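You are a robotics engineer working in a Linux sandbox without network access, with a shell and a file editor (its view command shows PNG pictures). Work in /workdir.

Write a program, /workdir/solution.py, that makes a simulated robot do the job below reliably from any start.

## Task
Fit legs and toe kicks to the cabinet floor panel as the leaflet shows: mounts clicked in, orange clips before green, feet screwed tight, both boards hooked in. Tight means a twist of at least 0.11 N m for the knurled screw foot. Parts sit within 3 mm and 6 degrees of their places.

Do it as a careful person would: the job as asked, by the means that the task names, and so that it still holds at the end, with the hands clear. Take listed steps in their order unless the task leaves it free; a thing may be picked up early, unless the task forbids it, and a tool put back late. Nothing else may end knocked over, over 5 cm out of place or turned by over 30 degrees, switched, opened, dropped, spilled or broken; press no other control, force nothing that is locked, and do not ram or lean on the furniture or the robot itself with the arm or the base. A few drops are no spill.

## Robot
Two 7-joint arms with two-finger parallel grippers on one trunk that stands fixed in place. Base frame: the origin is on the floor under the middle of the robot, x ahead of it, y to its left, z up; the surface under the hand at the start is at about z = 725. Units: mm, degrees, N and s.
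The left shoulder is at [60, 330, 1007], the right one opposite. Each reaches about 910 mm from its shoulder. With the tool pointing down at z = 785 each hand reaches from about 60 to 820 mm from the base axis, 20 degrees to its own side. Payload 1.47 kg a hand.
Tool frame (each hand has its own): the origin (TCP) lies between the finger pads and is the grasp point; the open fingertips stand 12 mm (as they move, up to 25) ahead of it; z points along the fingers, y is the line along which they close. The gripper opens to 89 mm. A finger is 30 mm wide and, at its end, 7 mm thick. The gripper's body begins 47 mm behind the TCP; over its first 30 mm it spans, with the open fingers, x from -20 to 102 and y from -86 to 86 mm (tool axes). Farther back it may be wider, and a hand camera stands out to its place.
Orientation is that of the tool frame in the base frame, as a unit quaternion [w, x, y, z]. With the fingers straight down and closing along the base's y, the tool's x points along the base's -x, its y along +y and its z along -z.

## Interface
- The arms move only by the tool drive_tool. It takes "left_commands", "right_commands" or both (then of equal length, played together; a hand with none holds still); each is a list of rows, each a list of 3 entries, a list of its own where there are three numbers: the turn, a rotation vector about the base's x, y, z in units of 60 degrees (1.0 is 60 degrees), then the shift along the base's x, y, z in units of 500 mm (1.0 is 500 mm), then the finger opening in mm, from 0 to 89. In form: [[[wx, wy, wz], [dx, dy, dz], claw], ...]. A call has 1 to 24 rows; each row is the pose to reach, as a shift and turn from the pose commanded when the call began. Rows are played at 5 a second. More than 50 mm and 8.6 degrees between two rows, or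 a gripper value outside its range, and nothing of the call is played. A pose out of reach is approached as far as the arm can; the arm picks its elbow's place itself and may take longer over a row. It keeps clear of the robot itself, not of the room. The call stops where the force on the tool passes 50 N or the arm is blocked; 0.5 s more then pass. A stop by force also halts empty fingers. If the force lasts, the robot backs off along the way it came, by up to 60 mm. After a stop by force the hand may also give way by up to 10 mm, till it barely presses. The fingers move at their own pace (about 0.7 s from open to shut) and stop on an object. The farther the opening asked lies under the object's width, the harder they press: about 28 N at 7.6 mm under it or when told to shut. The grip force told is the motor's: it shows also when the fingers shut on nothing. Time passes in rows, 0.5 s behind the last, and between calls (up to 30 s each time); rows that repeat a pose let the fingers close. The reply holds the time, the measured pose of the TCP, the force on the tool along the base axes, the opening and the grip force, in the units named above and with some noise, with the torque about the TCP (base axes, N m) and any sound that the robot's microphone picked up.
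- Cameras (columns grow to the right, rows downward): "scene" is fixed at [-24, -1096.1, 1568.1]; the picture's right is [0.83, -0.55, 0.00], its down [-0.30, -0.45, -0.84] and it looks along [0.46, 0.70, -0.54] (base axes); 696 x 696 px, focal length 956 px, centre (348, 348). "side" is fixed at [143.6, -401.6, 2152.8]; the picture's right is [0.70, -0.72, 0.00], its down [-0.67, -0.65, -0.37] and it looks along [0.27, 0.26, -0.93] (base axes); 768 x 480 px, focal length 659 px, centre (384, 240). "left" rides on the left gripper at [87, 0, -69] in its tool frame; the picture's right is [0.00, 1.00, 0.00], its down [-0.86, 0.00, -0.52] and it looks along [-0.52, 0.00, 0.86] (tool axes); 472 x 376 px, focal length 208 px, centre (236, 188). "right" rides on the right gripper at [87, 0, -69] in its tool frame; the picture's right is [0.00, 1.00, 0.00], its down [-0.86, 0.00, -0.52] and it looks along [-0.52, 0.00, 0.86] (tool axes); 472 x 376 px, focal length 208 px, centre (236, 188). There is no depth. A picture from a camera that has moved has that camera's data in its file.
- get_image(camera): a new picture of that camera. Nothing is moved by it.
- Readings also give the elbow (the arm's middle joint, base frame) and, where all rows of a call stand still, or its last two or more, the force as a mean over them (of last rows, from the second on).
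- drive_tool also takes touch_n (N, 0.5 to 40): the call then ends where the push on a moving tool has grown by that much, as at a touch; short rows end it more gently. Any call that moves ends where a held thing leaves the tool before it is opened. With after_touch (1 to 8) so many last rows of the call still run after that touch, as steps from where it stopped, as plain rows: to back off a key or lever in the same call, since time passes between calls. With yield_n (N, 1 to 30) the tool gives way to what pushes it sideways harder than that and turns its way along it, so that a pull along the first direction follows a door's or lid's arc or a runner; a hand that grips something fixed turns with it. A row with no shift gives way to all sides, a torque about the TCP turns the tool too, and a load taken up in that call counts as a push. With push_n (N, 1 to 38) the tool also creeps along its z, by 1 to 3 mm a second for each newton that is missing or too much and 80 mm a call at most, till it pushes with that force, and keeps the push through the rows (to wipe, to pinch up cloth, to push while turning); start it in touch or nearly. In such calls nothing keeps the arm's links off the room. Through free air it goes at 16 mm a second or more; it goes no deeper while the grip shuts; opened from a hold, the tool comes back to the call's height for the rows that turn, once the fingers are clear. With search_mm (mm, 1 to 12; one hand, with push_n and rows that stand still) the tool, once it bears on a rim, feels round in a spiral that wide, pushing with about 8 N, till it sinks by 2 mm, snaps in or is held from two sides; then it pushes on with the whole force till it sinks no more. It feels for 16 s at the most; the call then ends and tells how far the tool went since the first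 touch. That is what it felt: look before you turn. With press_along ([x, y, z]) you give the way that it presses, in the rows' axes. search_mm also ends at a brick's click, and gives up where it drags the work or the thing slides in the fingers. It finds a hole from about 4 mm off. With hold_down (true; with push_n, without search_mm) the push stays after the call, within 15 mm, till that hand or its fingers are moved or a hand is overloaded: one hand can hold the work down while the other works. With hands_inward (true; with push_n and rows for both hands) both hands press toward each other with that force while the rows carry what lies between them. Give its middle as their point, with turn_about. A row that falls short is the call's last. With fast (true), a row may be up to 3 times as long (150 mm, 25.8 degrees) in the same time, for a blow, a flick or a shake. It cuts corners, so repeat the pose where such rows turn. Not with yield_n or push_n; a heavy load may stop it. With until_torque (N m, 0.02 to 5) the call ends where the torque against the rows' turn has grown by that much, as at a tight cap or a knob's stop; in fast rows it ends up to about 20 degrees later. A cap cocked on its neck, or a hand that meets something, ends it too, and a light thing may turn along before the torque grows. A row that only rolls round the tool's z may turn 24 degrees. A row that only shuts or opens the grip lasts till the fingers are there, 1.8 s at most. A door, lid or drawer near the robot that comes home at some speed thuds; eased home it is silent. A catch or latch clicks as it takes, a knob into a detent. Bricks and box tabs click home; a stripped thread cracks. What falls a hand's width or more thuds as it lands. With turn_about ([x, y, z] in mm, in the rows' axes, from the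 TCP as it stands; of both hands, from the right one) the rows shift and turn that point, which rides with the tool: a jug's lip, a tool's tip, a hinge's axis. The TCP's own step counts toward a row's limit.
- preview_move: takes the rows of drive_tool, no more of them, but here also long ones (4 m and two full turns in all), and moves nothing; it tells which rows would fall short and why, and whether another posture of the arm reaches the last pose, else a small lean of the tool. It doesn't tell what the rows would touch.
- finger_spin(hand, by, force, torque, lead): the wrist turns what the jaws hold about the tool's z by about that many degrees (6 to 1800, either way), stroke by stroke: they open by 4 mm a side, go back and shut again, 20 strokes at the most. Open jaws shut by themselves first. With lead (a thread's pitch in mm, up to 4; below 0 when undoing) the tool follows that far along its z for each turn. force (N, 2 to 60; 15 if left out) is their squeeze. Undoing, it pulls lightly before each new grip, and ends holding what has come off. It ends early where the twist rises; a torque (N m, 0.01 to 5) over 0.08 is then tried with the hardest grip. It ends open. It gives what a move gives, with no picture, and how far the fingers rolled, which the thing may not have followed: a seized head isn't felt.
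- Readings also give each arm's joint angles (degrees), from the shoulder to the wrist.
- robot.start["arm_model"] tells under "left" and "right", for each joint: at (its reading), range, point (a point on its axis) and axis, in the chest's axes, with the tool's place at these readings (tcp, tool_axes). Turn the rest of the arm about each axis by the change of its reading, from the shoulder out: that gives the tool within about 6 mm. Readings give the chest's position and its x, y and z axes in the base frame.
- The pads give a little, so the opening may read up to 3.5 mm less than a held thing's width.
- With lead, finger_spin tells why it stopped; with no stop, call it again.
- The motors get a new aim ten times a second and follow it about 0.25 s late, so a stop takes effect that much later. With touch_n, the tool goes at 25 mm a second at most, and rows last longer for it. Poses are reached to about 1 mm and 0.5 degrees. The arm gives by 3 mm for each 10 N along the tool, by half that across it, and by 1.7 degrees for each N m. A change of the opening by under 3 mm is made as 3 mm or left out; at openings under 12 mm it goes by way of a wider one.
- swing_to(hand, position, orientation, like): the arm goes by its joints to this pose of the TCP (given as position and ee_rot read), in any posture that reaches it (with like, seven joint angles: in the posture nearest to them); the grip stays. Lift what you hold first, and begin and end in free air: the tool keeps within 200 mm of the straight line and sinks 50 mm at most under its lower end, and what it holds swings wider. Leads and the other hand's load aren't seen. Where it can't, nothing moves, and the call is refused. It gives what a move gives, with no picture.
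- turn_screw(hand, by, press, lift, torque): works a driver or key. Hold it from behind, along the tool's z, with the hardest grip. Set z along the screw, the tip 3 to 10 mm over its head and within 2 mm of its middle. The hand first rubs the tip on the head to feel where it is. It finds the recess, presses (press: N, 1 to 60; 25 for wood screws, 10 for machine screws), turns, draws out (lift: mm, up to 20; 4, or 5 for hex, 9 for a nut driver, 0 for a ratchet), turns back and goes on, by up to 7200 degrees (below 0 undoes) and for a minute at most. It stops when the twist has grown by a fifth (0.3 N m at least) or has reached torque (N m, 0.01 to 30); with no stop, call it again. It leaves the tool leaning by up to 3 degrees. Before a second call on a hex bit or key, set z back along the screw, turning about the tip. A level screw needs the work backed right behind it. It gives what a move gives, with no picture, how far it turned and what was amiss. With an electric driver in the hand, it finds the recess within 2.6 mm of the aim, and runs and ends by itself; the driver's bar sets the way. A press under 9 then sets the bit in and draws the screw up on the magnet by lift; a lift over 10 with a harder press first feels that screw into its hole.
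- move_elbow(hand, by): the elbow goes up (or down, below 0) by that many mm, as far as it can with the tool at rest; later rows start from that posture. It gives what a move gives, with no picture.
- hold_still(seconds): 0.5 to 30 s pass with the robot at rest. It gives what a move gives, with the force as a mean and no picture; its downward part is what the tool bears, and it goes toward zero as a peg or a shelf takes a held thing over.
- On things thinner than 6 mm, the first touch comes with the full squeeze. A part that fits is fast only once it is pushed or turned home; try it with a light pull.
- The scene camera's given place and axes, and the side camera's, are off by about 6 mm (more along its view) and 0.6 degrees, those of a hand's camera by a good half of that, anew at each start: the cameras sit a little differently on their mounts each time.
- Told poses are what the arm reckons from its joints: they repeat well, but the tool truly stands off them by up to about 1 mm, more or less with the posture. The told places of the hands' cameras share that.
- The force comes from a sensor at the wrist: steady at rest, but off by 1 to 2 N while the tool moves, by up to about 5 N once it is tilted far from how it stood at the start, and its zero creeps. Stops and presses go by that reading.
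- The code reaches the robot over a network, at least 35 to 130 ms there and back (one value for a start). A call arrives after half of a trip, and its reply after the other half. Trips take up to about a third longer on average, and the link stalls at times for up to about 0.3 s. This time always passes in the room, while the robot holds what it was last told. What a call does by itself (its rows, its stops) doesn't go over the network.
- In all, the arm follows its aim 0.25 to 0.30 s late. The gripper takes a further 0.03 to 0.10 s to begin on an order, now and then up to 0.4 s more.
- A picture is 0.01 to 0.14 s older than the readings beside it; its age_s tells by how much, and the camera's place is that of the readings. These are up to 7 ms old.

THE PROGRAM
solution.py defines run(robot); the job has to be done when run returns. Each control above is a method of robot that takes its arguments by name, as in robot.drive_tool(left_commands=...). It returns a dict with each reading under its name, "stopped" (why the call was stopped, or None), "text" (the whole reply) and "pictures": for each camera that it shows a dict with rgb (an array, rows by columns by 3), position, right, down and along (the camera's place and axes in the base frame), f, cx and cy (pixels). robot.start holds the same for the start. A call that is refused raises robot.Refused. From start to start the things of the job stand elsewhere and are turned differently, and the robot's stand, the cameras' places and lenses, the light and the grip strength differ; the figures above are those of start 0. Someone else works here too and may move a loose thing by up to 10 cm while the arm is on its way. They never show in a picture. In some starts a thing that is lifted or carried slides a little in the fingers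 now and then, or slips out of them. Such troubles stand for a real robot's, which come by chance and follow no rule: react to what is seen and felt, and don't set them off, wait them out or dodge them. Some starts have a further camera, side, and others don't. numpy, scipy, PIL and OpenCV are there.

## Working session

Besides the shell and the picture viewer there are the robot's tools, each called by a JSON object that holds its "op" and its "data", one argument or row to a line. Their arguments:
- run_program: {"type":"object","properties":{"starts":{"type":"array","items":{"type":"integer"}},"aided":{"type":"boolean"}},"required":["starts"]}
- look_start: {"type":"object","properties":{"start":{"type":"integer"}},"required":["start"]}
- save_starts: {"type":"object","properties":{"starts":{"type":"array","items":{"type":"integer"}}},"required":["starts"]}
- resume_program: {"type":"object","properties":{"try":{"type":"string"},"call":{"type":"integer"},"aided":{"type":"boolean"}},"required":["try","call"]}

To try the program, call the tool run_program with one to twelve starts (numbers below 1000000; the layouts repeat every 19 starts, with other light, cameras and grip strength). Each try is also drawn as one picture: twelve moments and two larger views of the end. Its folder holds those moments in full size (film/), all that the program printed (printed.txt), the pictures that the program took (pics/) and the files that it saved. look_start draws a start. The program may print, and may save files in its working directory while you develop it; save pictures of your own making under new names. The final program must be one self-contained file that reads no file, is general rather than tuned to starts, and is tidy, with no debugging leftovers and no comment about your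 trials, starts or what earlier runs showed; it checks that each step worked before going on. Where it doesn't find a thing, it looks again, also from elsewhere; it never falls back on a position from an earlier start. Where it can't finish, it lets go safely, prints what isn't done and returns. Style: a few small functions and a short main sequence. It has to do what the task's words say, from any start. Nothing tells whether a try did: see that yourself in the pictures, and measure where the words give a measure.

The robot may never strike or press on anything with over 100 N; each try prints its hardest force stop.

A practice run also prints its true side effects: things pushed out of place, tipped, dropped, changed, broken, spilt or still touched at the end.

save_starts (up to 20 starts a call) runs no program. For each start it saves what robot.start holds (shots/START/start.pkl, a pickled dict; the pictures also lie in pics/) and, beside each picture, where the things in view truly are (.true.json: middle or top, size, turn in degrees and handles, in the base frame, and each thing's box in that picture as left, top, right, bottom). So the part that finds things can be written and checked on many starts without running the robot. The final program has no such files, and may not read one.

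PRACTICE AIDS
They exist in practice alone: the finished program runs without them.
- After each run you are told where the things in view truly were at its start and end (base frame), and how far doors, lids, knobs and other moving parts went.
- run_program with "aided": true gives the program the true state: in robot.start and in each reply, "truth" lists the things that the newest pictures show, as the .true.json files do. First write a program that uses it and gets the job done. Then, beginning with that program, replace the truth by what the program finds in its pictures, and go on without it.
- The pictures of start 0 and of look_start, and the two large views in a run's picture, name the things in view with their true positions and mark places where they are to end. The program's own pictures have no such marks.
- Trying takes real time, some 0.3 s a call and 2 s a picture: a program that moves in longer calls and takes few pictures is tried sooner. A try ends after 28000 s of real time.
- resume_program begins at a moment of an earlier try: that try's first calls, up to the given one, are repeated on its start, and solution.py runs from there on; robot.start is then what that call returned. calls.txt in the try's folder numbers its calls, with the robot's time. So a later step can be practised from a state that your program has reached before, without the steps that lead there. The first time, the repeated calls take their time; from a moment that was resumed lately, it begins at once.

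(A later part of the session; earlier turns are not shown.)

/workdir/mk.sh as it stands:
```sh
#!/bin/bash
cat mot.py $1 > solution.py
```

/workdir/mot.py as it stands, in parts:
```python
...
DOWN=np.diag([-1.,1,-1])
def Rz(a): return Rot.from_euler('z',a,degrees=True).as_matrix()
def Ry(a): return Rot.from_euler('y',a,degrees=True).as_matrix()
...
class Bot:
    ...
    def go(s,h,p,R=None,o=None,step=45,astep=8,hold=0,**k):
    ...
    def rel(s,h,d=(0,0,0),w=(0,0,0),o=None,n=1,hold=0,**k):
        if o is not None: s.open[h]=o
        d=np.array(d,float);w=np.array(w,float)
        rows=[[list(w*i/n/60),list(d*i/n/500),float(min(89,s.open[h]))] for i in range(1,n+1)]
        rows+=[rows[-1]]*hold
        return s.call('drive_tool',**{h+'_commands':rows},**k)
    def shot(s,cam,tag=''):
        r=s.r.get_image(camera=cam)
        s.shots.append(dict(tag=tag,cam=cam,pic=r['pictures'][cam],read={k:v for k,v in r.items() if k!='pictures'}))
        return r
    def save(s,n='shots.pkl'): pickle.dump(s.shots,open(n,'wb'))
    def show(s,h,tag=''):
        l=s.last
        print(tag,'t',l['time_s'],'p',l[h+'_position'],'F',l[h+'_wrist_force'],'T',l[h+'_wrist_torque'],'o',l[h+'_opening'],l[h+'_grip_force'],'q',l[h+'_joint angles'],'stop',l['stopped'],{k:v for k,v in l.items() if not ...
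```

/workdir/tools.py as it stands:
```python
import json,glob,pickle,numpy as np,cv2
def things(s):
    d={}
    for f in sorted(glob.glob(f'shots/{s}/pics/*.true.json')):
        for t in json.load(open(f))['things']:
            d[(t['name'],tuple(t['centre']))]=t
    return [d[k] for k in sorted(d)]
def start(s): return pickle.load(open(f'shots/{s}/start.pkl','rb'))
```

```bash
cd /workdir; cat >> tools.py <<'E'
def shots(run,n='shots.pkl'): return pickle.load(open(glob.glob(f'runs/{run}*/'+n)[0],'rb'))
def mont(ims,out='/tmp/a.jpg',cols=2,scale=2,rgb=True):
    ims=[cv2.resize(i[...,::-1] if rgb and i.ndim==3 else i,None,fx=scale,fy=scale,interpolation=cv2.INTER_CUBIC) for i in ims]
    ims=[cv2.cvtColor(i,cv2.COLOR_GRAY2BGR) if i.ndim==2 else i for i in ims]
    H=max(i.shape[0] for i in ims);W=max(i.shape[1] for i in ims)
    rows=(len(ims)+cols-1)//cols
    o=np.zeros((H*rows,W*cols,3),np.uint8)
    for k,i in enumerate(ims): o[k//cols*H:k//cols*H+i.shape[0],k%cols*W:k%cols*W+i.shape[1]]=i
    cv2.imwrite(out,o,[cv2.IMWRITE_JPEG_QUALITY,92])
E
python3 -c "
from tools import *
S=shots('002')
print([s['tag'] for s in S])
mont([s['pic']['rgb'] for s in S[:4]]);mont([s['pic']['rgb'] for s in S[4:8]],'/tmp/b.jpg');mont([s['pic']['rgb'] for s in S[8:12]],'/tmp/c.jpg')
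"; grep -n "dict_keys" runs/002_start0/printed.txt | cut -c380-800
```

```text
['panel', 'panel', 'pocket', 'leaflet', 'leaflet', 'clip', 'foot', 'mount', 'mount', 'leg', 'leg', 'board', 'board', '']
oint angles', 'right_elbow', "left joints allow a turn about the tool's z of", 'chest position', 'chest axes', 'truth', 'pictures']) dict_keys([]) 1.141538143157959
```

View /tmp/a.jpg

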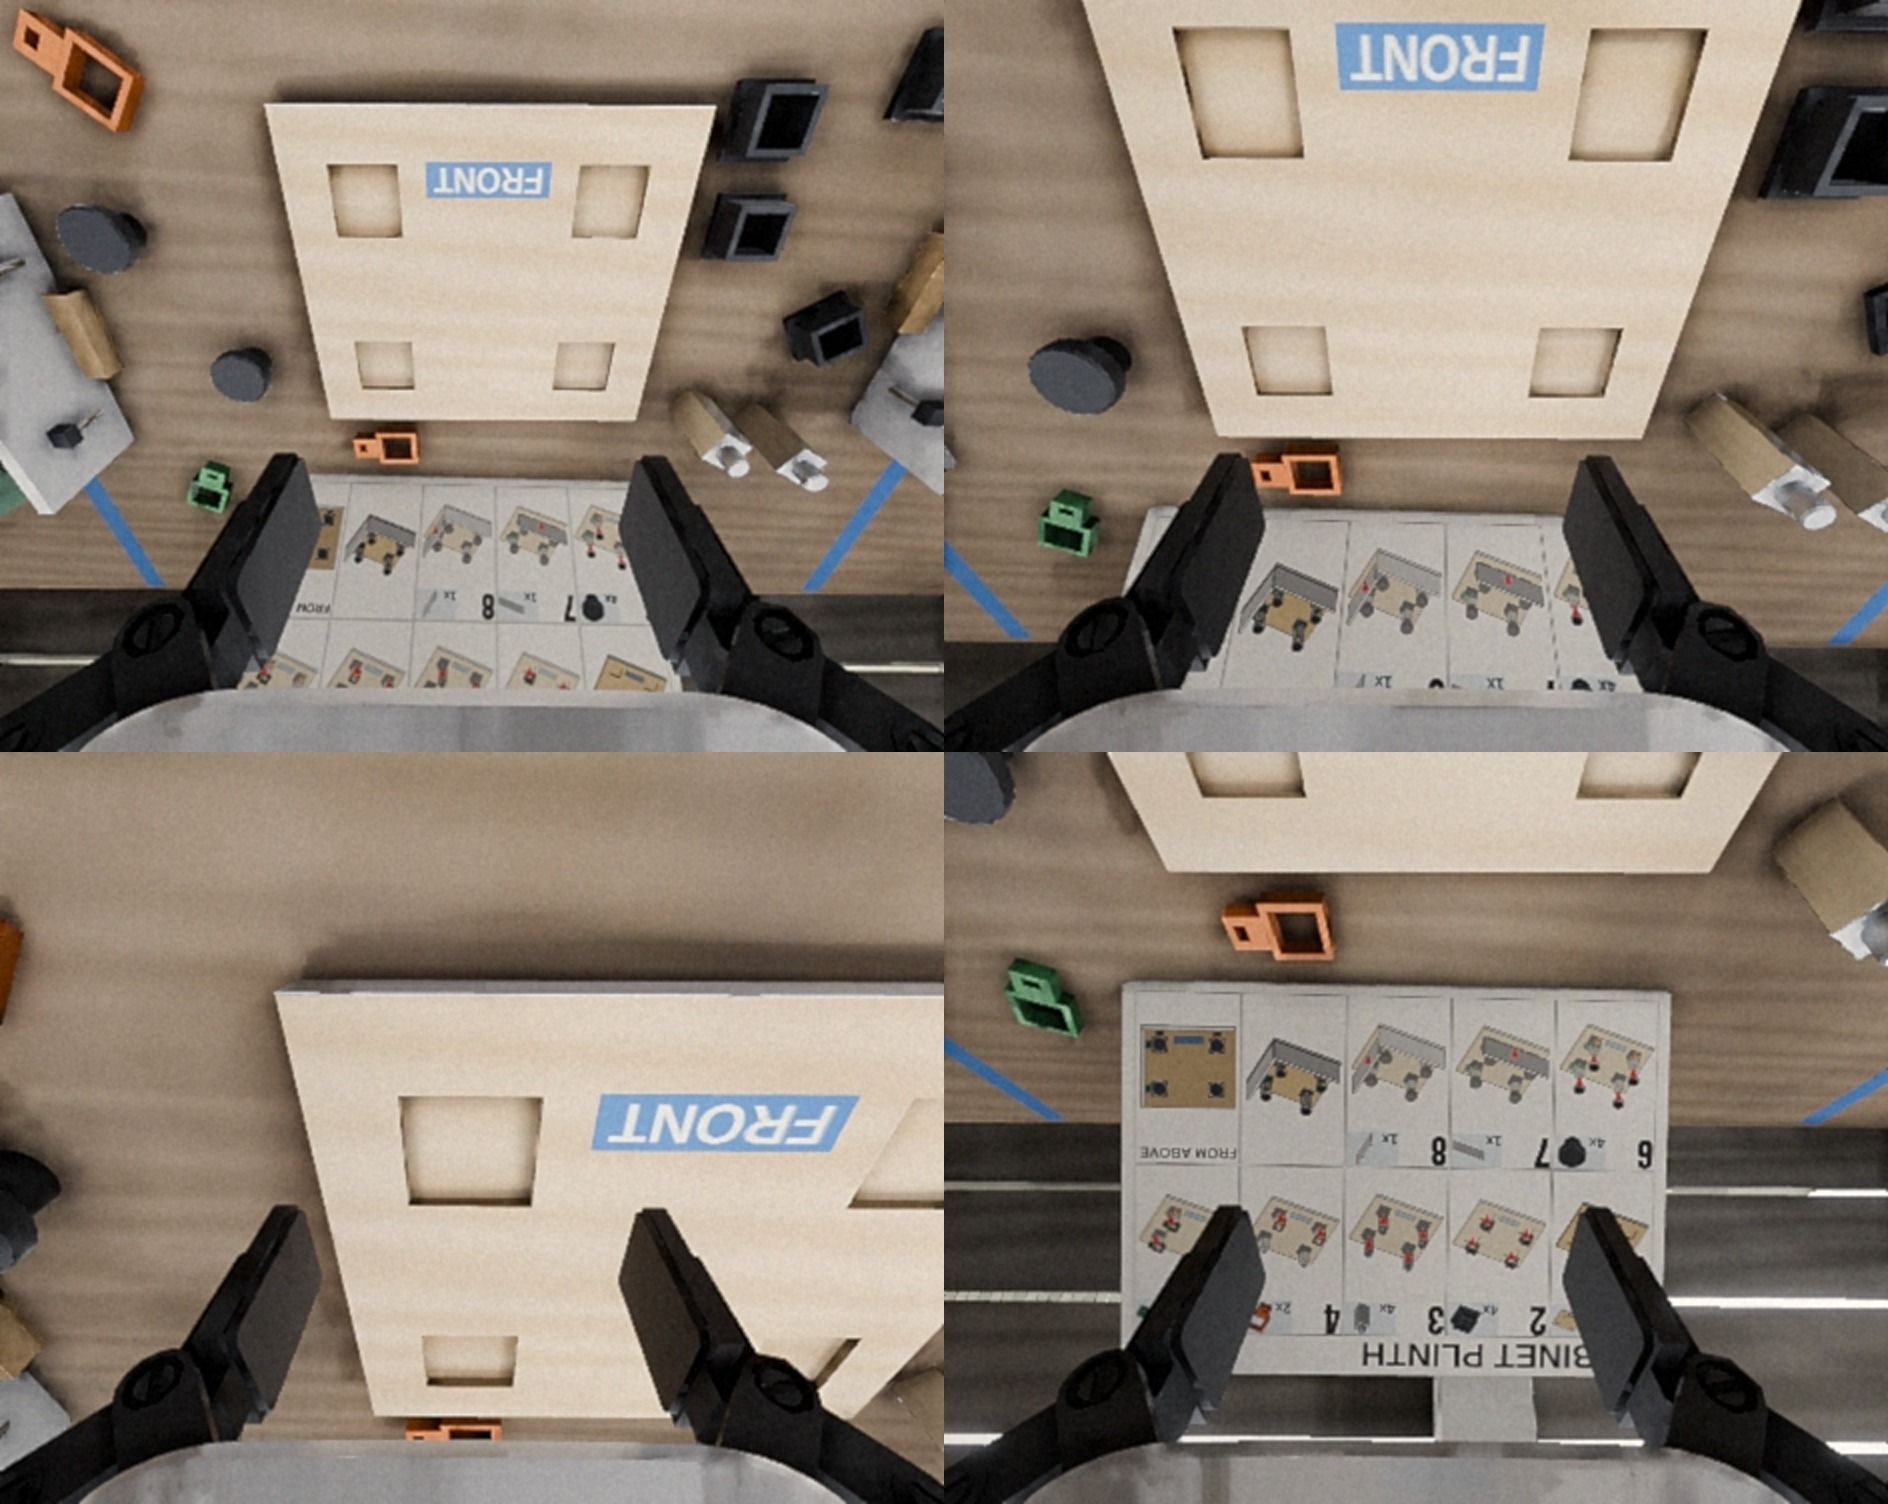

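View /tmp/b.jpg

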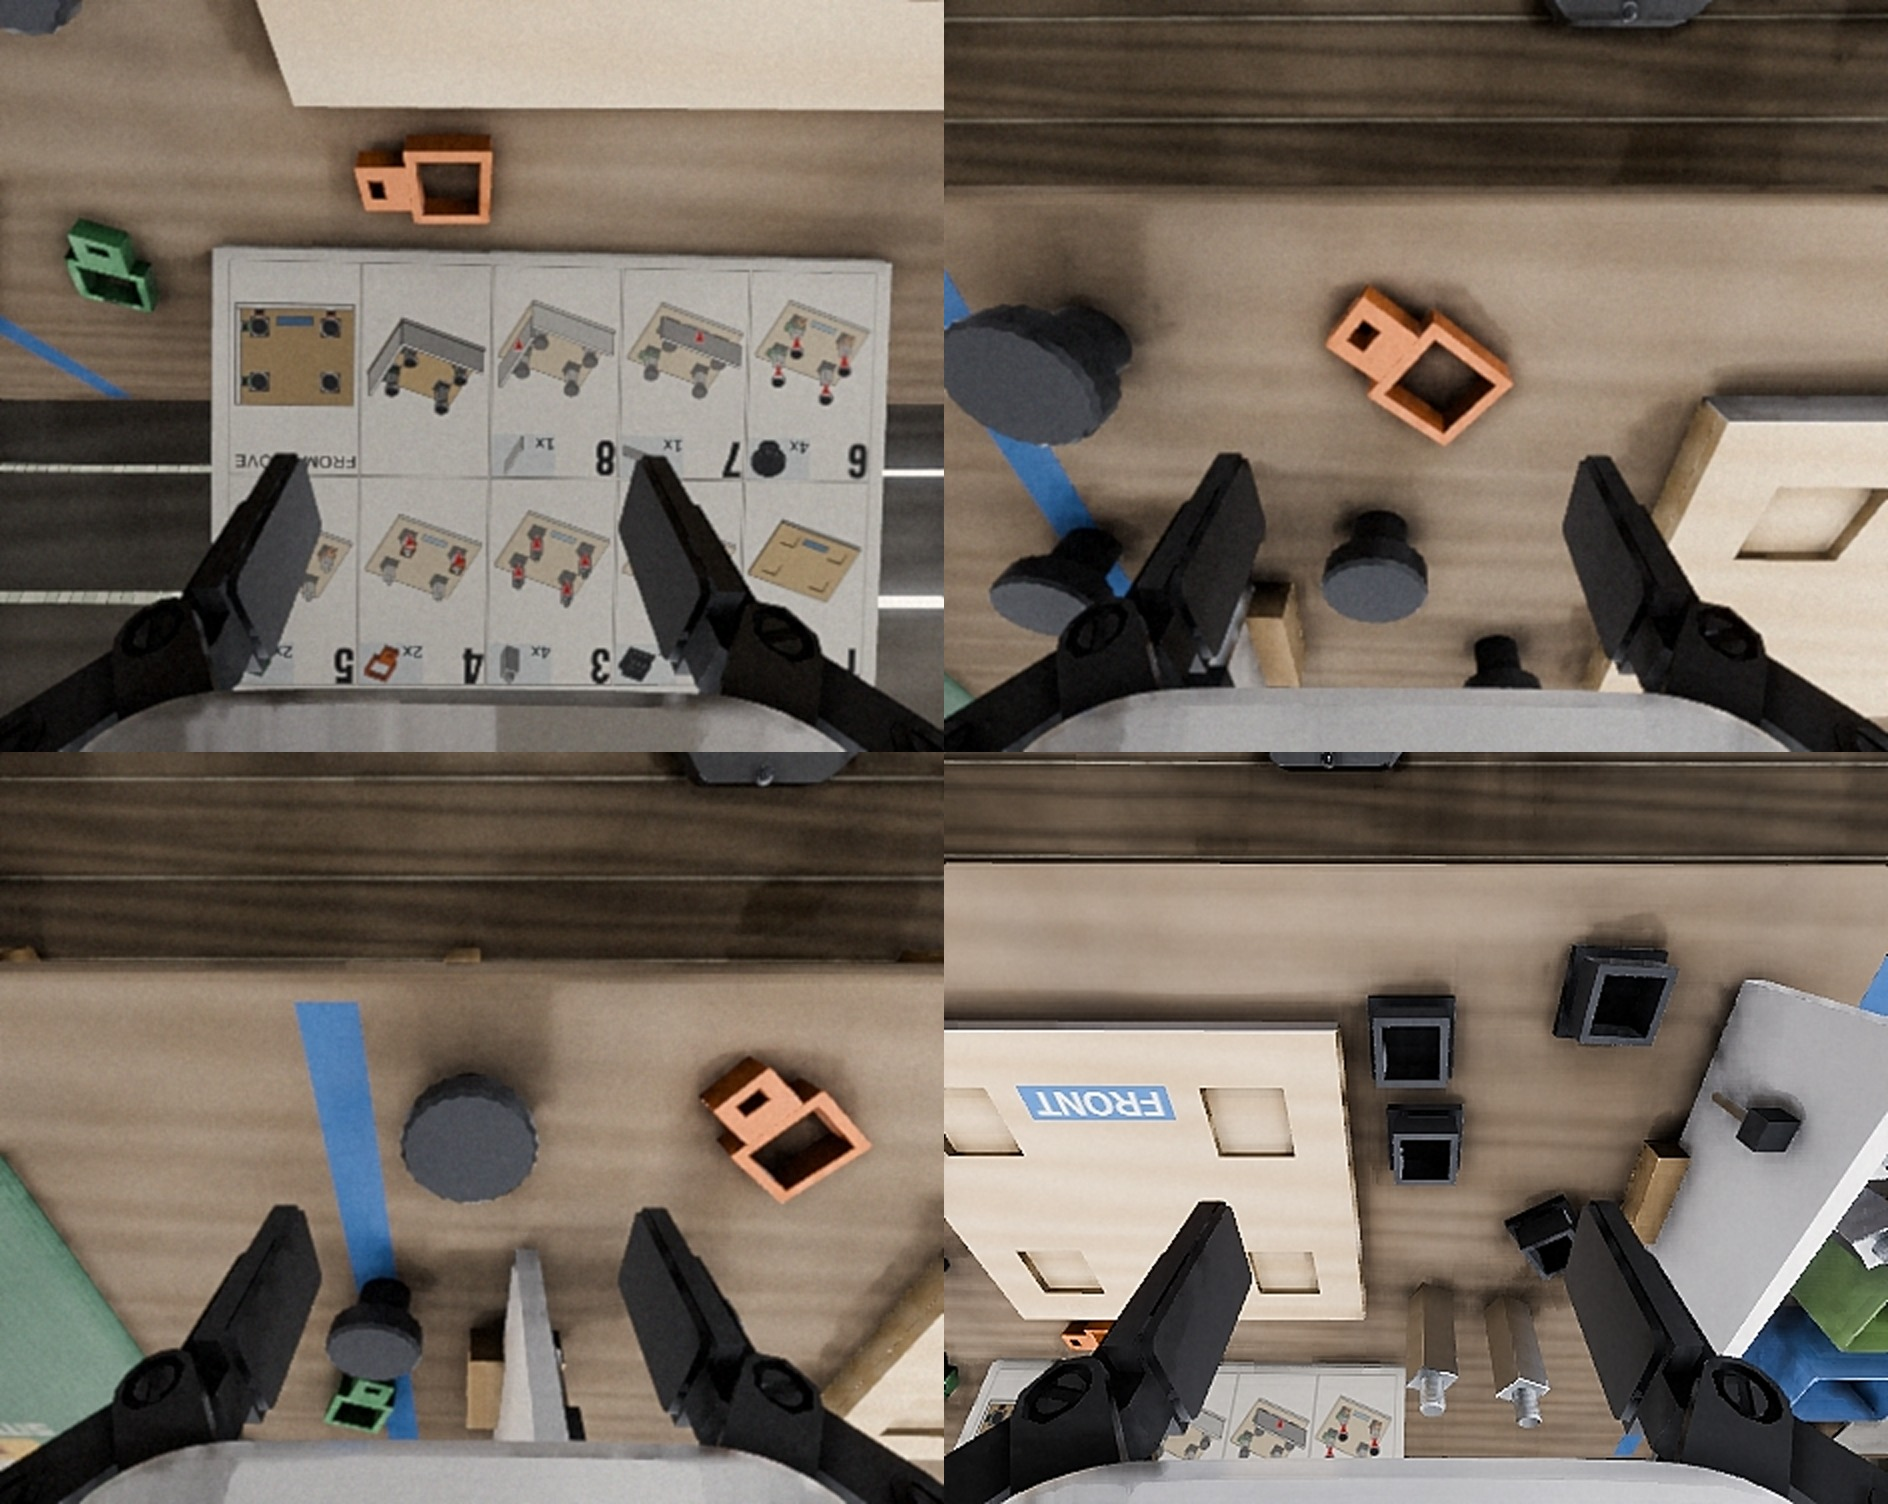

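View /tmp/c.jpg

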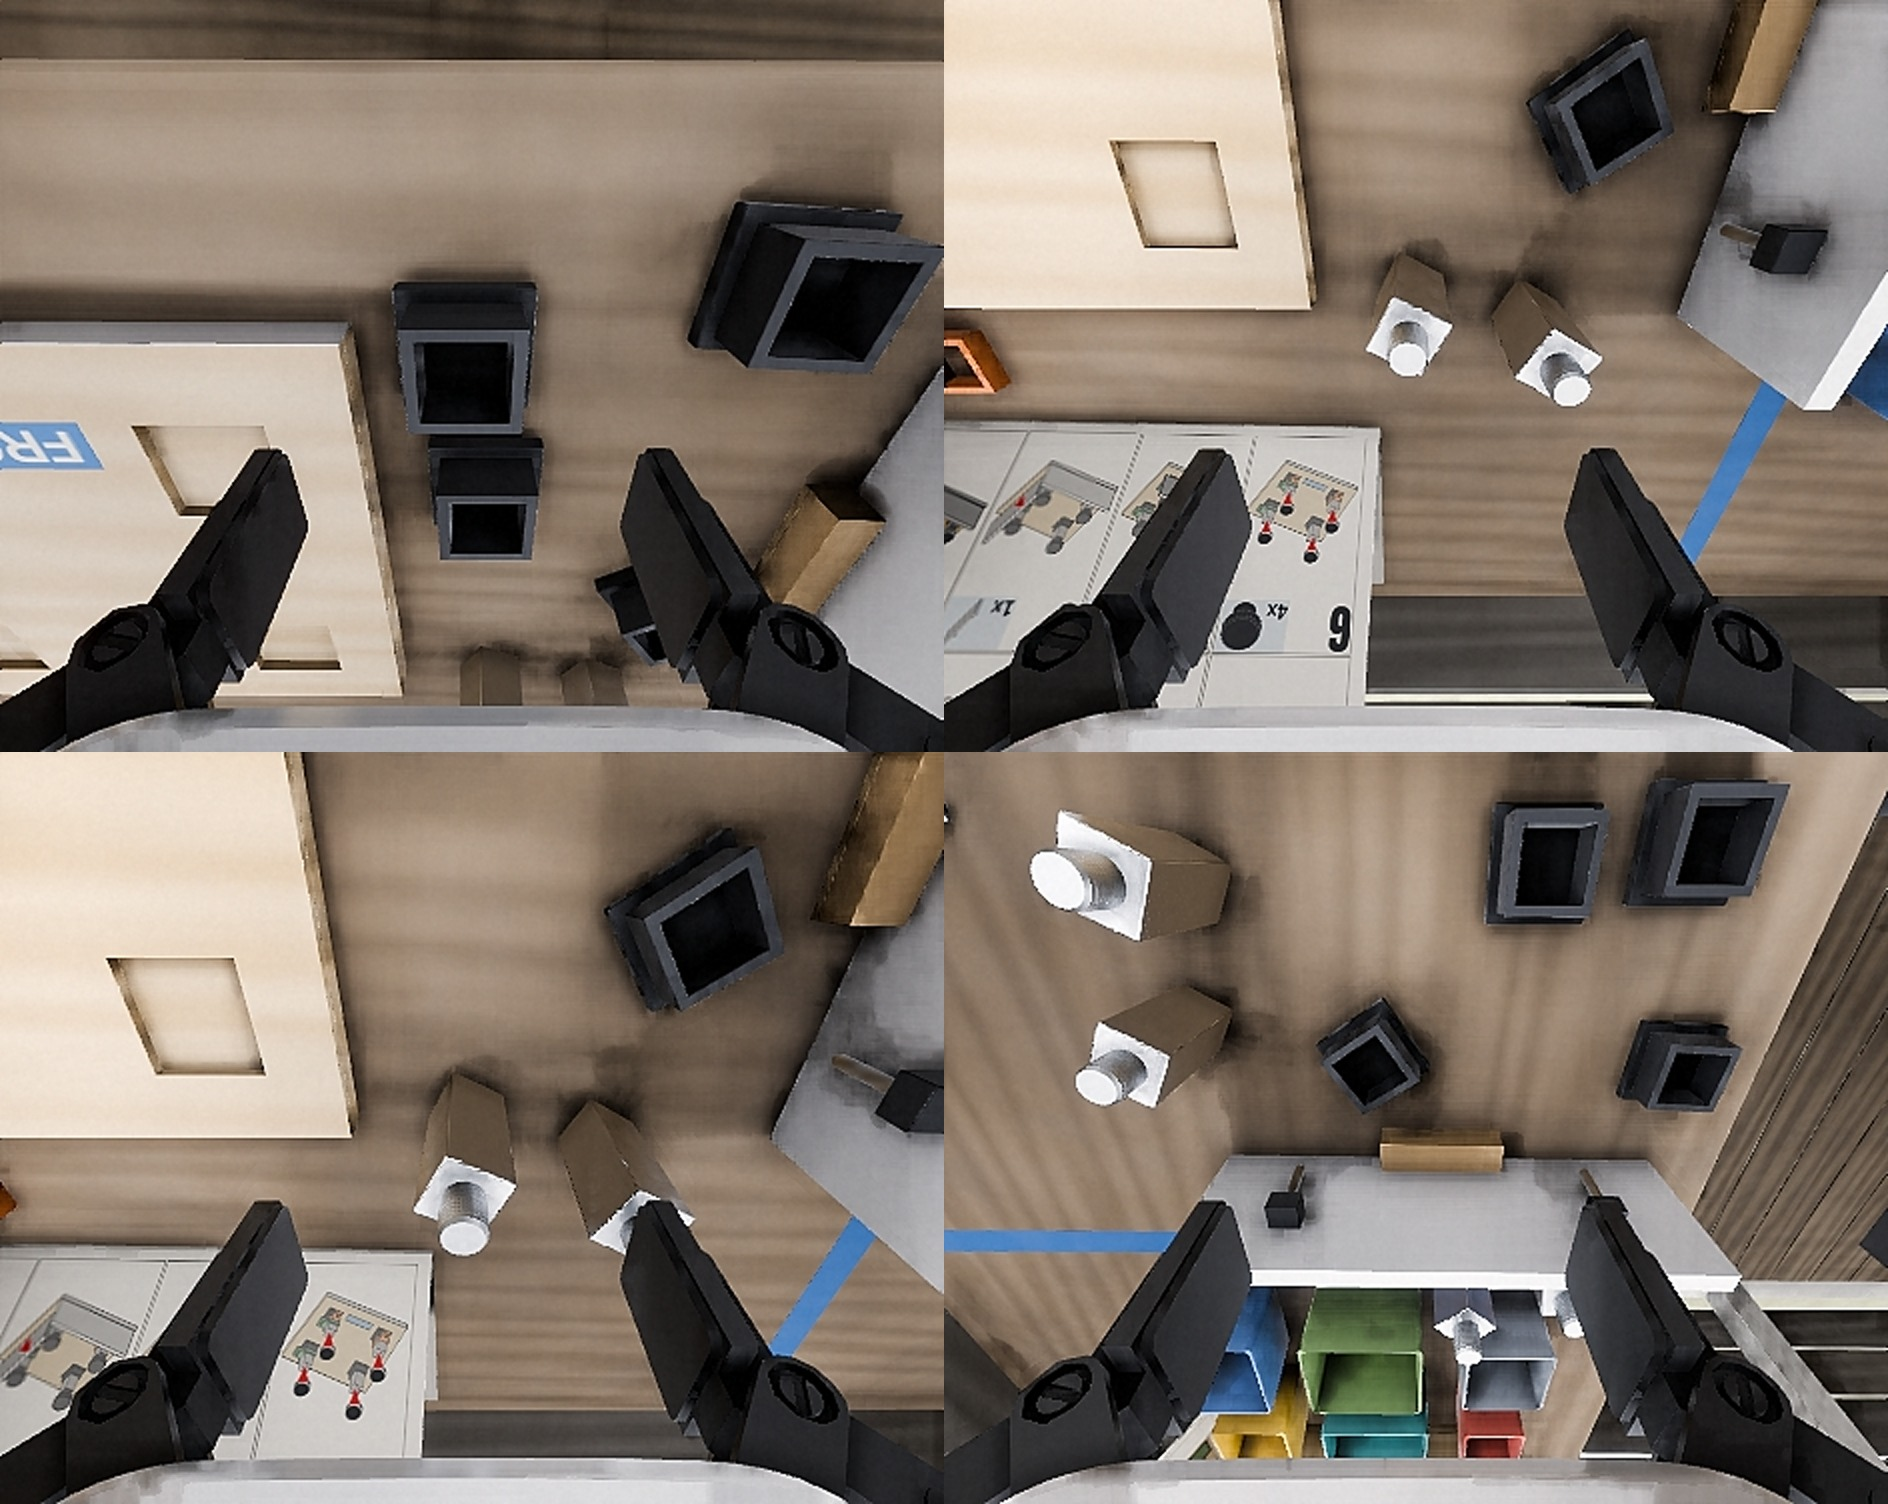

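```bash
cd /workdir; cat > m1.py <<'E'
from tools import *
S=shots('002')
def bp(p,u,v,z):
    d=p['along']+p['right']*(u-p['cx'])/p['f']+p['down']*(v-p['cy'])/p['f']
    return p['position']+d*(z-p['position'][2])/d[2]
def ortho(p,c,z,half,res):
    n=int(2*half/res); g=(np.arange(n)-n/2+.5)*res
    X,Y=np.meshgrid(c[0]-g,c[1]-g,indexing='ij')
    P=np.stack([X,Y,X*0+z],-1)-p['position']
    w=P@p['along']; u=p['f']*(P@p['right'])/w+p['cx']-.5; v=p['f']*(P@p['down'])/w+p['cy']-.5
    return cv2.remap(p['rgb'],u.astype('f4'),v.astype('f4'),cv2.INTER_CUBIC)
p=S[0]['pic']
for n,(u,v) in dict(a=(265,104),b=(716,105),c=(637,421),d=(331,418),p1=(328,165),p2=(398,165),p3=(403,237),p4=(338,236),q1=(579,166),q2=(650,166),q3=(638,238),q4=(573,238),r1=(354,342),r2=(411,342),r3=(414,389),r4=(361,388),s1=(558,342),s2=(615,342),s3=(606,390),s4=(552,390),l1=(426,162),l2=(552,163),l3=(549,198),l4=(427,198)).items():
    print(n,bp(p,u/2,v/2,743).round(1))
print('mount',[bp(S[8]['pic'],u/2,v/2,755).round(1) for u,v in[(397,329),(529,329),(523,434),(408,434),(415,342),(511,342),(509,424),(421,423)]],[bp(S[8]['pic'],u/2,v/2,731).round(1) for u,v in[(393,291),(538,291)]])
print('clip',[bp(S[5]['pic'],(u-944)/2,v/2,739).round(1) for u,v in[(1368,291),(1326,343),(1382,381),(1369,398),(1445,444),(1514,382),(1437,316),(1423,334),(1436,334),(1388,394),(1444,431),(1496,382),(1366,319),(1351,336),(1366,348),(1381,331)]])
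print('leg',[bp(S[11]['pic'],(u-944)/2,(v-752)/2,805).round(1) for u,v in[(1059,809),(1150,858),(1141,939),(1063,909)]])
E
python3 m1.py
```

```text
a [ 461.6 -196.6  743. ]
b [462.3  99.4 743. ]
c [721.  100.2 743. ]
d [ 717.3 -197.9  743. ]
p1 [ 497.4 -161.6  743. ]
p2 [ 497.4 -112.6  743. ]
p3 [ 546.4 -113.3  743. ]
p4 [ 545.7 -162.6  743. ]
q1 [498.1  14.2 743. ]
q2 [498.2  64.  743. ]
q3 [547.3  65.6 743. ]
q4 [547.2  16.1 743. ]
r1 [ 635.2 -163.6  743. ]
r2 [ 635.2 -113.9  743. ]
r3 [ 683.8 -114.8  743. ]
r4 [ 682.7 -164.   743. ]
s1 [635.3  14.  743. ]
s2 [635.3  63.6 743. ]
s3 [685.  64. 743.]
s4 [685.   13.7 743. ]
l1 [495.6 -92.9 743. ]
l2 [496.3  -4.9 743. ]
l3 [518.9  -4.8 743. ]
l4 [518.9 -93.5 743. ]
mount [array([444.5, 120.1, 755. ]), array([444.5, 159.4, 755. ]), array([484.3, 160.1, 755. ]), array([484.3, 120.2, 755. ]), array([448.8, 125.2, 755. ]), array([448.8, 154.3, 755. ]), array([479.9, 155.1, 755. ]), array([479.5, 125. , 755. ])] [array([441.2, 115.3, 731. ]), array([441.2, 165.1, 731. ])]
clip [array([ 410.3, -337.8,  739. ]), array([ 429.2, -353.8,  739. ]), array([ 444.9, -334.9,  739. ]), array([ 452.4, -340.2,  739. ]), array([ 475.1, -310.7,  739. ]), array([ 445.5, -286.1,  739. ]), array([ 419.2, -315.1,  739. ]), array([ 425.9, -319.8,  739. ]), array([ 425.9, -315.3,  739. ]), array([ 450.6, -332.9,  739. ]), array([ 468.4, -311.3,  739. ]), array([ 445.5, -292.8,  739. ]), array([ 420.2, -339.1,  739. ]), array([ 426.5, -344.8,  739. ]), array([ 431.2, -339.9,  739. ]), array([ 424.7, -334.3,  739. ])]
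leg [array([713.1, 135.1, 805. ]), array([688.6, 148. , 805. ]), array([700. , 172.7, 805. ]), array([724. , 163.1, 805. ])]
```

```bash
cd /workdir; cat > e2.py <<'E'
def run(robot):
    b=Bot(robot)
    b.go('left',[450,350,1050],DOWN)
    for h,sg in(('right',-1),('left',1)):
        c=np.array([590,-49,743.])
        for yaw,tilt,d,off in[(0,0,220,0),(0,15,200,0),(0,25,150,0),(45,10,200,0),(90,0,200,0),(90,20,180,0),(135,10,200,0),(180,0,220,-30),(180,20,180,0)]:
            R=Rz(yaw)@Ry(tilt)@DOWN
            p=c-R[:,2]*d+R[:,0]*off
            r=b.go(h,p,R,hold=2); b.show(h,f'{yaw} {tilt}'); print(r.get(h+" joints allow a turn about the tool's z of")); b.shot(h,'panel')
        b.go(h,[560,-49,950],Rz(90)@DOWN)
        b.go(h,[560,-49,900],DOWN)
        for o in(70,50,40,28,10,0):
            b.rel(h,o=o,hold=3); b.show(h,'open'); b.shot(h,f'open{o}')
        b.rel(h,o=89)
        if h=='right':
            b.go(h,[520,-150,900],DOWN,o=0)
            b.rel(h,(0,0,-100),n=4)
            b.rel(h,(0,0,-60),n=20,touch_n=3); b.show(h,'pocket floor'); print(b.last['text'])
            b.rel(h,(0,0,30));b.go(h,[590,-50,790]);b.rel(h,(0,0,-60),n=20,touch_n=3); b.show(h,'panel top')
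            b.rel(h,(0,0,30));b.go(h,[425,-150,790]);b.rel(h,(0,0,-60),n=20,touch_n=3); b.show(h,'table')
            b.rel(h,(0,0,30),o=89,hold=4);b.rel(h,(0,0,-60),n=20,touch_n=3); b.show(h,'table open')
            b.rel(h,(0,0,30),o=45,hold=4);b.rel(h,(0,0,-60),n=20,touch_n=3); b.show(h,'table 45')
            b.rel(h,(0,0,150),n=4,o=89)
            b.go(h,[450,-400,1050],DOWN)
    b.save()
E
./mk.sh e2.py
```

```text
(no output)
```

{"op": "run_program", "data": {
  "starts": [0]
}}

```text
start 0: the program ran to its end; ended at 94 s after 82 calls; force stops 0; side effects: none; picture: runs/003_start0/film.png
truly, at the start (base frame, mm): square cabinet leg middle [727.0, 229.0, 772.0], turned 150.0 degrees; square cabinet leg middle [503.0, 386.0, 772.0], turned -172.0 degrees; square cabinet leg middle [711.0, 158.0, 772.0], turned 152.0 degrees; square cabinet leg middle [565.0, 416.0, 772.0], turned 135.0 degrees; orange kick clip middle [440.0, -322.0, 732.0], turned -39.0 degrees; orange kick clip middle [762.0, -151.0, 732.0], turned 0.0 degrees; green kick clip middle [662.0, -525.0, 732.0], turned -114.0 degrees; green kick clip middle [825.0, -358.0, 732.0], turned -117.0 degrees; long toe kick middle [582.0, 324.0, 779.0], turned 179.0 degrees; short toe kick middle [639.0, -416.0, 779.0], turned -1.0 degrees; black leg mount middle [468.0, 143.0, 740.0], turned -180.0 degrees; knurled screw foot middle [434.0, -451.0, 743.0], turned -24.0 degrees; black leg mount middle [443.0, 253.0, 740.0], turned 177.0 degrees; knurled screw foot middle [560.0, -500.0, 743.0], turned 175.0 degrees; black leg mount middle [539.0, 151.0, 740.0], turned -90.0 degrees; knurled screw foot middle [665.0, -268.0, 743.0], turned -106.0 degrees
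truly, at the end (base frame, mm): square cabinet leg middle [727.0, 229.0, 772.0], turned 150.0 degrees; square cabinet leg middle [503.0, 386.0, 772.0], turned -172.0 degrees; square cabinet leg middle [711.0, 158.0, 772.0], turned 152.0 degrees; square cabinet leg middle [565.0, 416.0, 772.0], turned 135.0 degrees; orange kick clip middle [440.0, -322.0, 732.0], turned -39.0 degrees; orange kick clip middle [762.0, -151.0, 732.0], turned 0.0 degrees; green kick clip middle [662.0, -525.0, 732.0], turned -114.0 degrees; green kick clip middle [825.0, -358.0, 732.0], turned -117.0 degrees; long toe kick middle [582.0, 324.0, 779.0], turned 179.0 degrees; short toe kick middle [639.0, -416.0, 779.0], turned -1.0 degrees; black leg mount middle [468.0, 143.0, 740.0], turned -180.0 degrees; knurled screw foot middle [434.0, -451.0, 743.0], turned -24.0 degrees; black leg mount middle [443.0, 253.0, 740.0], turned 177.0 degrees; knurled screw foot middle [560.0, -500.0, 743.0], turned 175.0 degrees; black leg mount middle [539.0, 151.0, 740.0], turned -90.0 degrees; knurled screw foot middle [665.0, -268.0, 743.0], turned -106.0 degrees
 on the tool changed by as much as was asked; the commanded pose now lies on the row's line, as far along as the tool got"}
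0 0 t 61.5 p [589.6, -48.7, 962.9] F [-0.1, -0.1, 0.0] T [0.01, -0.02, 0.01] o 88.9 0.0 q [61.1, 46.8, -47.1, 61.3, 32.5, 84.0, -159.3] stop None {}
[20.0, -340.0]
0 15 t 62.8 p [613.7, -47.5, 950.2] F [0.0, 0.5, -0.4] T [-0.05, -0.03, 0.01] o 88.9 0.1 q [41.4, 63.2, -38.7, 25.4, 37.0, 102.0, -153.7] stop None {}
[20.0, -330.0]
0 25 t 63.9 p [612.4, -48.4, 949.8] F [-0.4, -0.1, 0.1] T [0.02, -0.05, 0.0] o 88.9 0.1 q [42.6, 62.1, -39.2, 28.0, 36.9, 101.1, -154.4] stop None {}
[20.0, -330.0]
45 10 t 66.2 p [614.0, -23.7, 939.4] F [-0.5, 0.0, 0.1] T [0.01, -0.08, 0.02] o 88.9 0.1 q [51.0, 50.7, -44.0, 56.4, 41.2, 88.3, -120.4] stop None {}
[60.0, -300.0]
90 0 t 68.5 p [589.9, -49.2, 943.1] F [0.0, 0.2, 0.1] T [-0.03, -0.01, 0.0] o 88.9 0.0 q [65.8, 50.9, -56.2, 64.0, 40.6, 83.6, -72.9] stop None {}
[110.0, -250.0]
90 20 t 70.2 p [589.7, 12.2, 912.0] F [-0.7, 0.3, -0.2] T [-0.06, -0.1, 0.04] o 88.9 0.1 q [67.3, 37.7, -55.1, 93.1, 54.9, 67.1, -94.3] stop None {}
[90.0, -270.0]
135 10 t 72.5 p [565.3, -24.1, 940.2] F [0.1, 0.2, -0.1] T [-0.04, 0.01, -0.01] o 88.9 0.1 q [85.4, 43.9, -70.1, 91.7, 48.7, 67.1, -38.3] stop None {}
[150.0, -220.0]
180 0 t 74.8 p [560.3, -49.2, 963.3] F [-0.1, 0.0, 0.0] T [-0.01, -0.02, 0.01] o 88.9 0.0 q [76.6, 52.8, -71.5, 70.3, 49.1, 88.0, 13.5] stop None {}
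[200.0, -160.0]
180 20 t 76.5 p [529.0, -49.1, 911.5] F [0.7, 0.3, -0.1] T [-0.06, 0.09, -0.02] o 88.9 0.1 q [104.8, 55.4, -81.0, 103.6, 53.9, 55.6, 9.7] stop None {}
[220.0, -170.0]
open t 84.2 p [560.8, -48.3, 900.3] F [-0.1, 0.0, 0.1] T [-0.01, -0.02, 0.0] o 69.9 0.0 q [65.5, 41.5, -41.5, 78.8, 27.7, 70.3, -157.9] stop None {}
open t 85.9 p [560.8, -48.4, 900.2] F [-0.2, -0.1, 0.0] T [0.01, -0.02, 0.0] o 50.2 0.1 q [65.5, 41.5, -41.5, 78.8, 27.7, 70.3, -157.9] stop None {}
open t 87.6 p [560.8, -48.3, 900.2] F [-0.1, 0.0, 0.0] T [-0.01, -0.02, 0.0] o 39.9 0.1 q [65.5, 41.5, -41.5, 78.8, 27.7, 70.3, -157.9] stop None {}
open t 89.3 p [560.8, -48.3, 900.3] F [-0.2, 0.0, 0.1] T [0.0, -0.02, 0.0] o 28.1 0.0 q [65.5, 41.5, -41.5, 78.8, 27.7, 70.3, -157.9] stop None {}
open t 91.0 p [560.8, -48.3, 900.2] F [-0.1, 0.0, 0.1] T [-0.01, -0.02, 0.0] o 9.9 0.1 q [65.5, 41.5, -41.5, 78.8, 27.7, 70.3, -157.9] stop None {}
open t 92.7 p [560.8, -48.3, 900.2] F [0.0, 0.0, 0.1] T [-0.01, -0.01, 0.0] o 0.0 22.8 q [65.5, 41.5, -41.5, 78.8, 27.7, 70.3, -157.9] stop None {}
```

```bash
cd /workdir; head -60 runs/003_start0/printed.txt | grep -v "^left\|^right\|^chest" | cut -c1-330; python3 -c "
from tools import *
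S=shots('003')
mont([s['pic']['rgb'] for s in S[:16]],cols=4,scale=1)"
```

```text
0 0 t 3.4 p [590.2, -48.8, 962.9] F [0.1, 0.0, 0.2] T [0.0, 0.02, 0.0] o 88.9 0.1 q [39.7, 26.5, -15.3, 83.1, 7.2, 71.3, -156.4] stop None {}
[360.0, -20.0]
0 15 t 5.0 p [637.4, -49.1, 937.0] F [0.1, 0.2, 0.0] T [-0.02, 0.02, -0.01] o 88.9 0.1 q [25.5, 62.6, -8.4, 24.1, 12.7, 106.3, -156.9] stop None {}
[330.0, -20.0]
0 25 t 5.9 p [636.8, -49.9, 936.6] F [0.0, 0.1, 0.2] T [-0.01, 0.0, 0.0] o 88.9 0.0 q [25.3, 61.7, -7.6, 25.8, 12.4, 105.6, -157.0] stop None {}
[330.0, -20.0]
45 10 t 8.2 p [615.2, -23.9, 938.9] F [0.1, 0.1, 0.1] T [0.0, 0.01, 0.0] o 88.9 0.0 q [3.7, 64.1, 73.5, 48.0, -59.4, 105.8, -175.2] stop None {}
[360.0, 0.0]
90 0 t 9.3 p [610.9, -27.8, 939.6] F [0.1, -0.1, 0.2] T [0.02, 0.02, 0.0] o 88.9 0.1 q [-0.4, 80.0, 109.0, 54.5, -91.7, 119.5, -175.2] stop None {}
[350.0, 0.0]
90 20 t 10.2 p [611.0, -27.9, 939.5] F [0.1, -0.1, 0.4] T [0.03, 0.01, 0.0] o 88.9 0.0 q [-0.3, 79.9, 108.8, 54.4, -91.7, 119.5, -175.3] stop None {}
[350.0, 0.0]
135 10 t 11.1 p [611.6, -29.4, 939.5] F [0.0, 0.1, 0.3] T [0.0, -0.01, 0.0] o 88.9 0.1 q [-0.6, 80.0, 108.8, 54.6, -91.6, 119.5, -175.3] stop None {}
[350.0, 0.0]
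180 0 t 12.0 p [610.0, -30.8, 938.6] F [-0.1, 0.0, 0.5] T [0.02, -0.01, 0.0] o 88.9 0.1 q [-1.3, 80.2, 108.9, 55.8, -91.4, 119.5, -174.9] stop None {}
[350.0, 0.0]
180 20 t 13.1 p [610.6, -32.3, 937.7] F [0.0, -0.5, 0.3] T [0.08, 0.0, 0.0] o 88.9 0.0 q [-1.5, 80.3, 108.9, 55.7, -91.1, 119.5, -175.4] stop None {}
[350.0, 0.0]
open t 17.6 p [559.9, -49.8, 900.0] F [0.2, -0.1, 0.3] T [0.02, 0.03, 0.0] o 69.9 0.1 q [-22.0, 91.1, 111.5, 92.2, -90.4, 111.3, -110.3] stop None {}
open t 19.3 p [559.9, -49.8, 900.0] F [0.1, -0.2, 0.3] T [0.03, 0.01, 0.01] o 50.2 0.0 q [-22.0, 91.1, 111.5, 92.2, -90.4, 111.3, -110.3] stop None {}
open t 21.0 p [559.9, -49.9, 900.0] F [0.1, -0.1, 0.2] T [0.01, 0.02, 0.0] o 39.9 0.1 q [-22.0, 91.1, 111.5, 92.2, -90.4, 111.3, -110.3] stop None {}
open t 22.7 p [559.9, -49.8, 900.0] F [0.1, -0.1, 0.3] T [0.01, 0.02, 0.01] o 28.1 0.1 q [-22.0, 91.1, 111.5, 92.2, -90.4, 111.3, -110.3] stop None {}
open t 24.3 p [559.9, -49.8, 900.0] F [0.0, -0.1, 0.3] T [0.02, 0.0, 0.0] o 9.9 0.2 q [-22.0, 91.1, 111.5, 92.2, -90.4, 111.3, -110.3] stop None {}
open t 26.1 p [559.9, -49.8, 900.0] F [0.1, -0.1, 0.2] T [0.02, 0.01, 0.01] o 0.0 22.5 q [-22.0, 91.1, 111.5, 92.2, -90.4, 111.3, -110.3] stop None {}
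pocket floor t 35.3 p [520.3, -149.7, 761.3] F [0.0, -0.2, 1.0] T [0.02, 0.02, -0.01] o 0.0 22.8 q [-47.3, 97.1, 94.1, 116.3, -94.6, 97.0, -111.3] stop stopped in row 15 (right hand): the force on the tool changed by as much as was asked; the commanded pose now lies on the row's line, as far along as the tool got {'stopped in ro
time_s: 35.3
stopped in row 15 (right hand): the force on the tool changed by as much as was asked; the commanded pose now lies on the row's line, as far along as the tool got
panel top t 39.8 p [590.6, -50.4, 767.2] F [0.0, -0.2, 0.9] T [0.02, 0.0, 0.0] o 0.0 22.3 q [-23.5, 93.9, 94.8, 89.7, -94.0, 95.0, -114.0] stop stopped in row 10 (right hand): the force on the tool changed by as much as was asked; the commanded pose now lies on the row's line, as far along as the tool got {'stopped in row 10 (ri
table t 45.9 p [424.8, -149.8, 749.3] F [-0.3, -0.1, 0.9] T [-0.01, -0.01, 0.0] o 0.0 22.7 q [-56.2, 97.2, 90.5, 134.8, -94.7, 95.6, -101.4] stop stopped in row 16 (right hand): the force on the tool changed by as much as was asked; the commanded pose now lies on the row's line, as far along as the tool got {'stopped in row 16 (
table open t 51.3 p [424.8, -148.9, 737.4] F [0.1, -0.5, 1.3] T [0.04, 0.02, 0.01] o 88.9 0.6 q [-56.3, 97.3, 88.5, 134.8, -96.3, 94.2, -101.5] stop stopped in row 16 (right hand): the force on the tool changed by as much as was asked; the commanded pose now lies on the row's line, as far along as the tool got {'stopped in row 1
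table 45 t 55.1 p [425.0, -148.9, 749.0] F [0.0, -0.3, 1.0] T [0.01, 0.03, 0.0] o 44.5 0.1 q [-55.9, 96.1, 90.1, 134.6, -94.3, 94.8, -101.2] stop stopped in row 8 (right hand): the force on the tool changed by as much as was asked; the commanded pose now lies on the row's line, as far along as the tool got {'stopped in row 8 (ri
0 0 t 61.5 p [589.6, -48.7, 962.9] F [-0.1, -0.1, 0.0] T [0.01, -0.02, 0.01] o 88.9 0.0 q [61.1, 46.8, -47.1, 61.3, 32.5, 84.0, -159.3] stop None {}
[20.0, -340.0]
0 15 t 62.8 p [613.7, -47.5, 950.2] F [0.0, 0.5, -0.4] T [-0.05, -0.03, 0.01] o 88.9 0.1 q [41.4, 63.2, -38.7, 25.4, 37.0, 102.0, -153.7] stop None {}
[20.0, -330.0]
0 25 t 63.9 p [612.4, -48.4, 949.8] F [-0.4, -0.1, 0.1] T [0.02, -0.05, 0.0] o 88.9 0.1 q [42.6, 62.1, -39.2, 28.0, 36.9, 101.1, -154.4] stop None {}
[20.0, -330.0]
45 10 t 66.2 p [614.0, -23.7, 939.4] F [-0.5, 0.0, 0.1] T [0.01, -0.08, 0.02] o 88.9 0.1 q [51.0, 50.7, -44.0, 56.4, 41.2, 88.3, -120.4] stop None {}
[60.0, -300.0]
90 0 t 68.5 p [589.9, -49.2, 943.1] F [0.0, 0.2, 0.1] T [-0.03, -0.01, 0.0] o 88.9 0.0 q [65.8, 50.9, -56.2, 64.0, 40.6, 83.6, -72.9] stop None {}
[110.0, -250.0]
```

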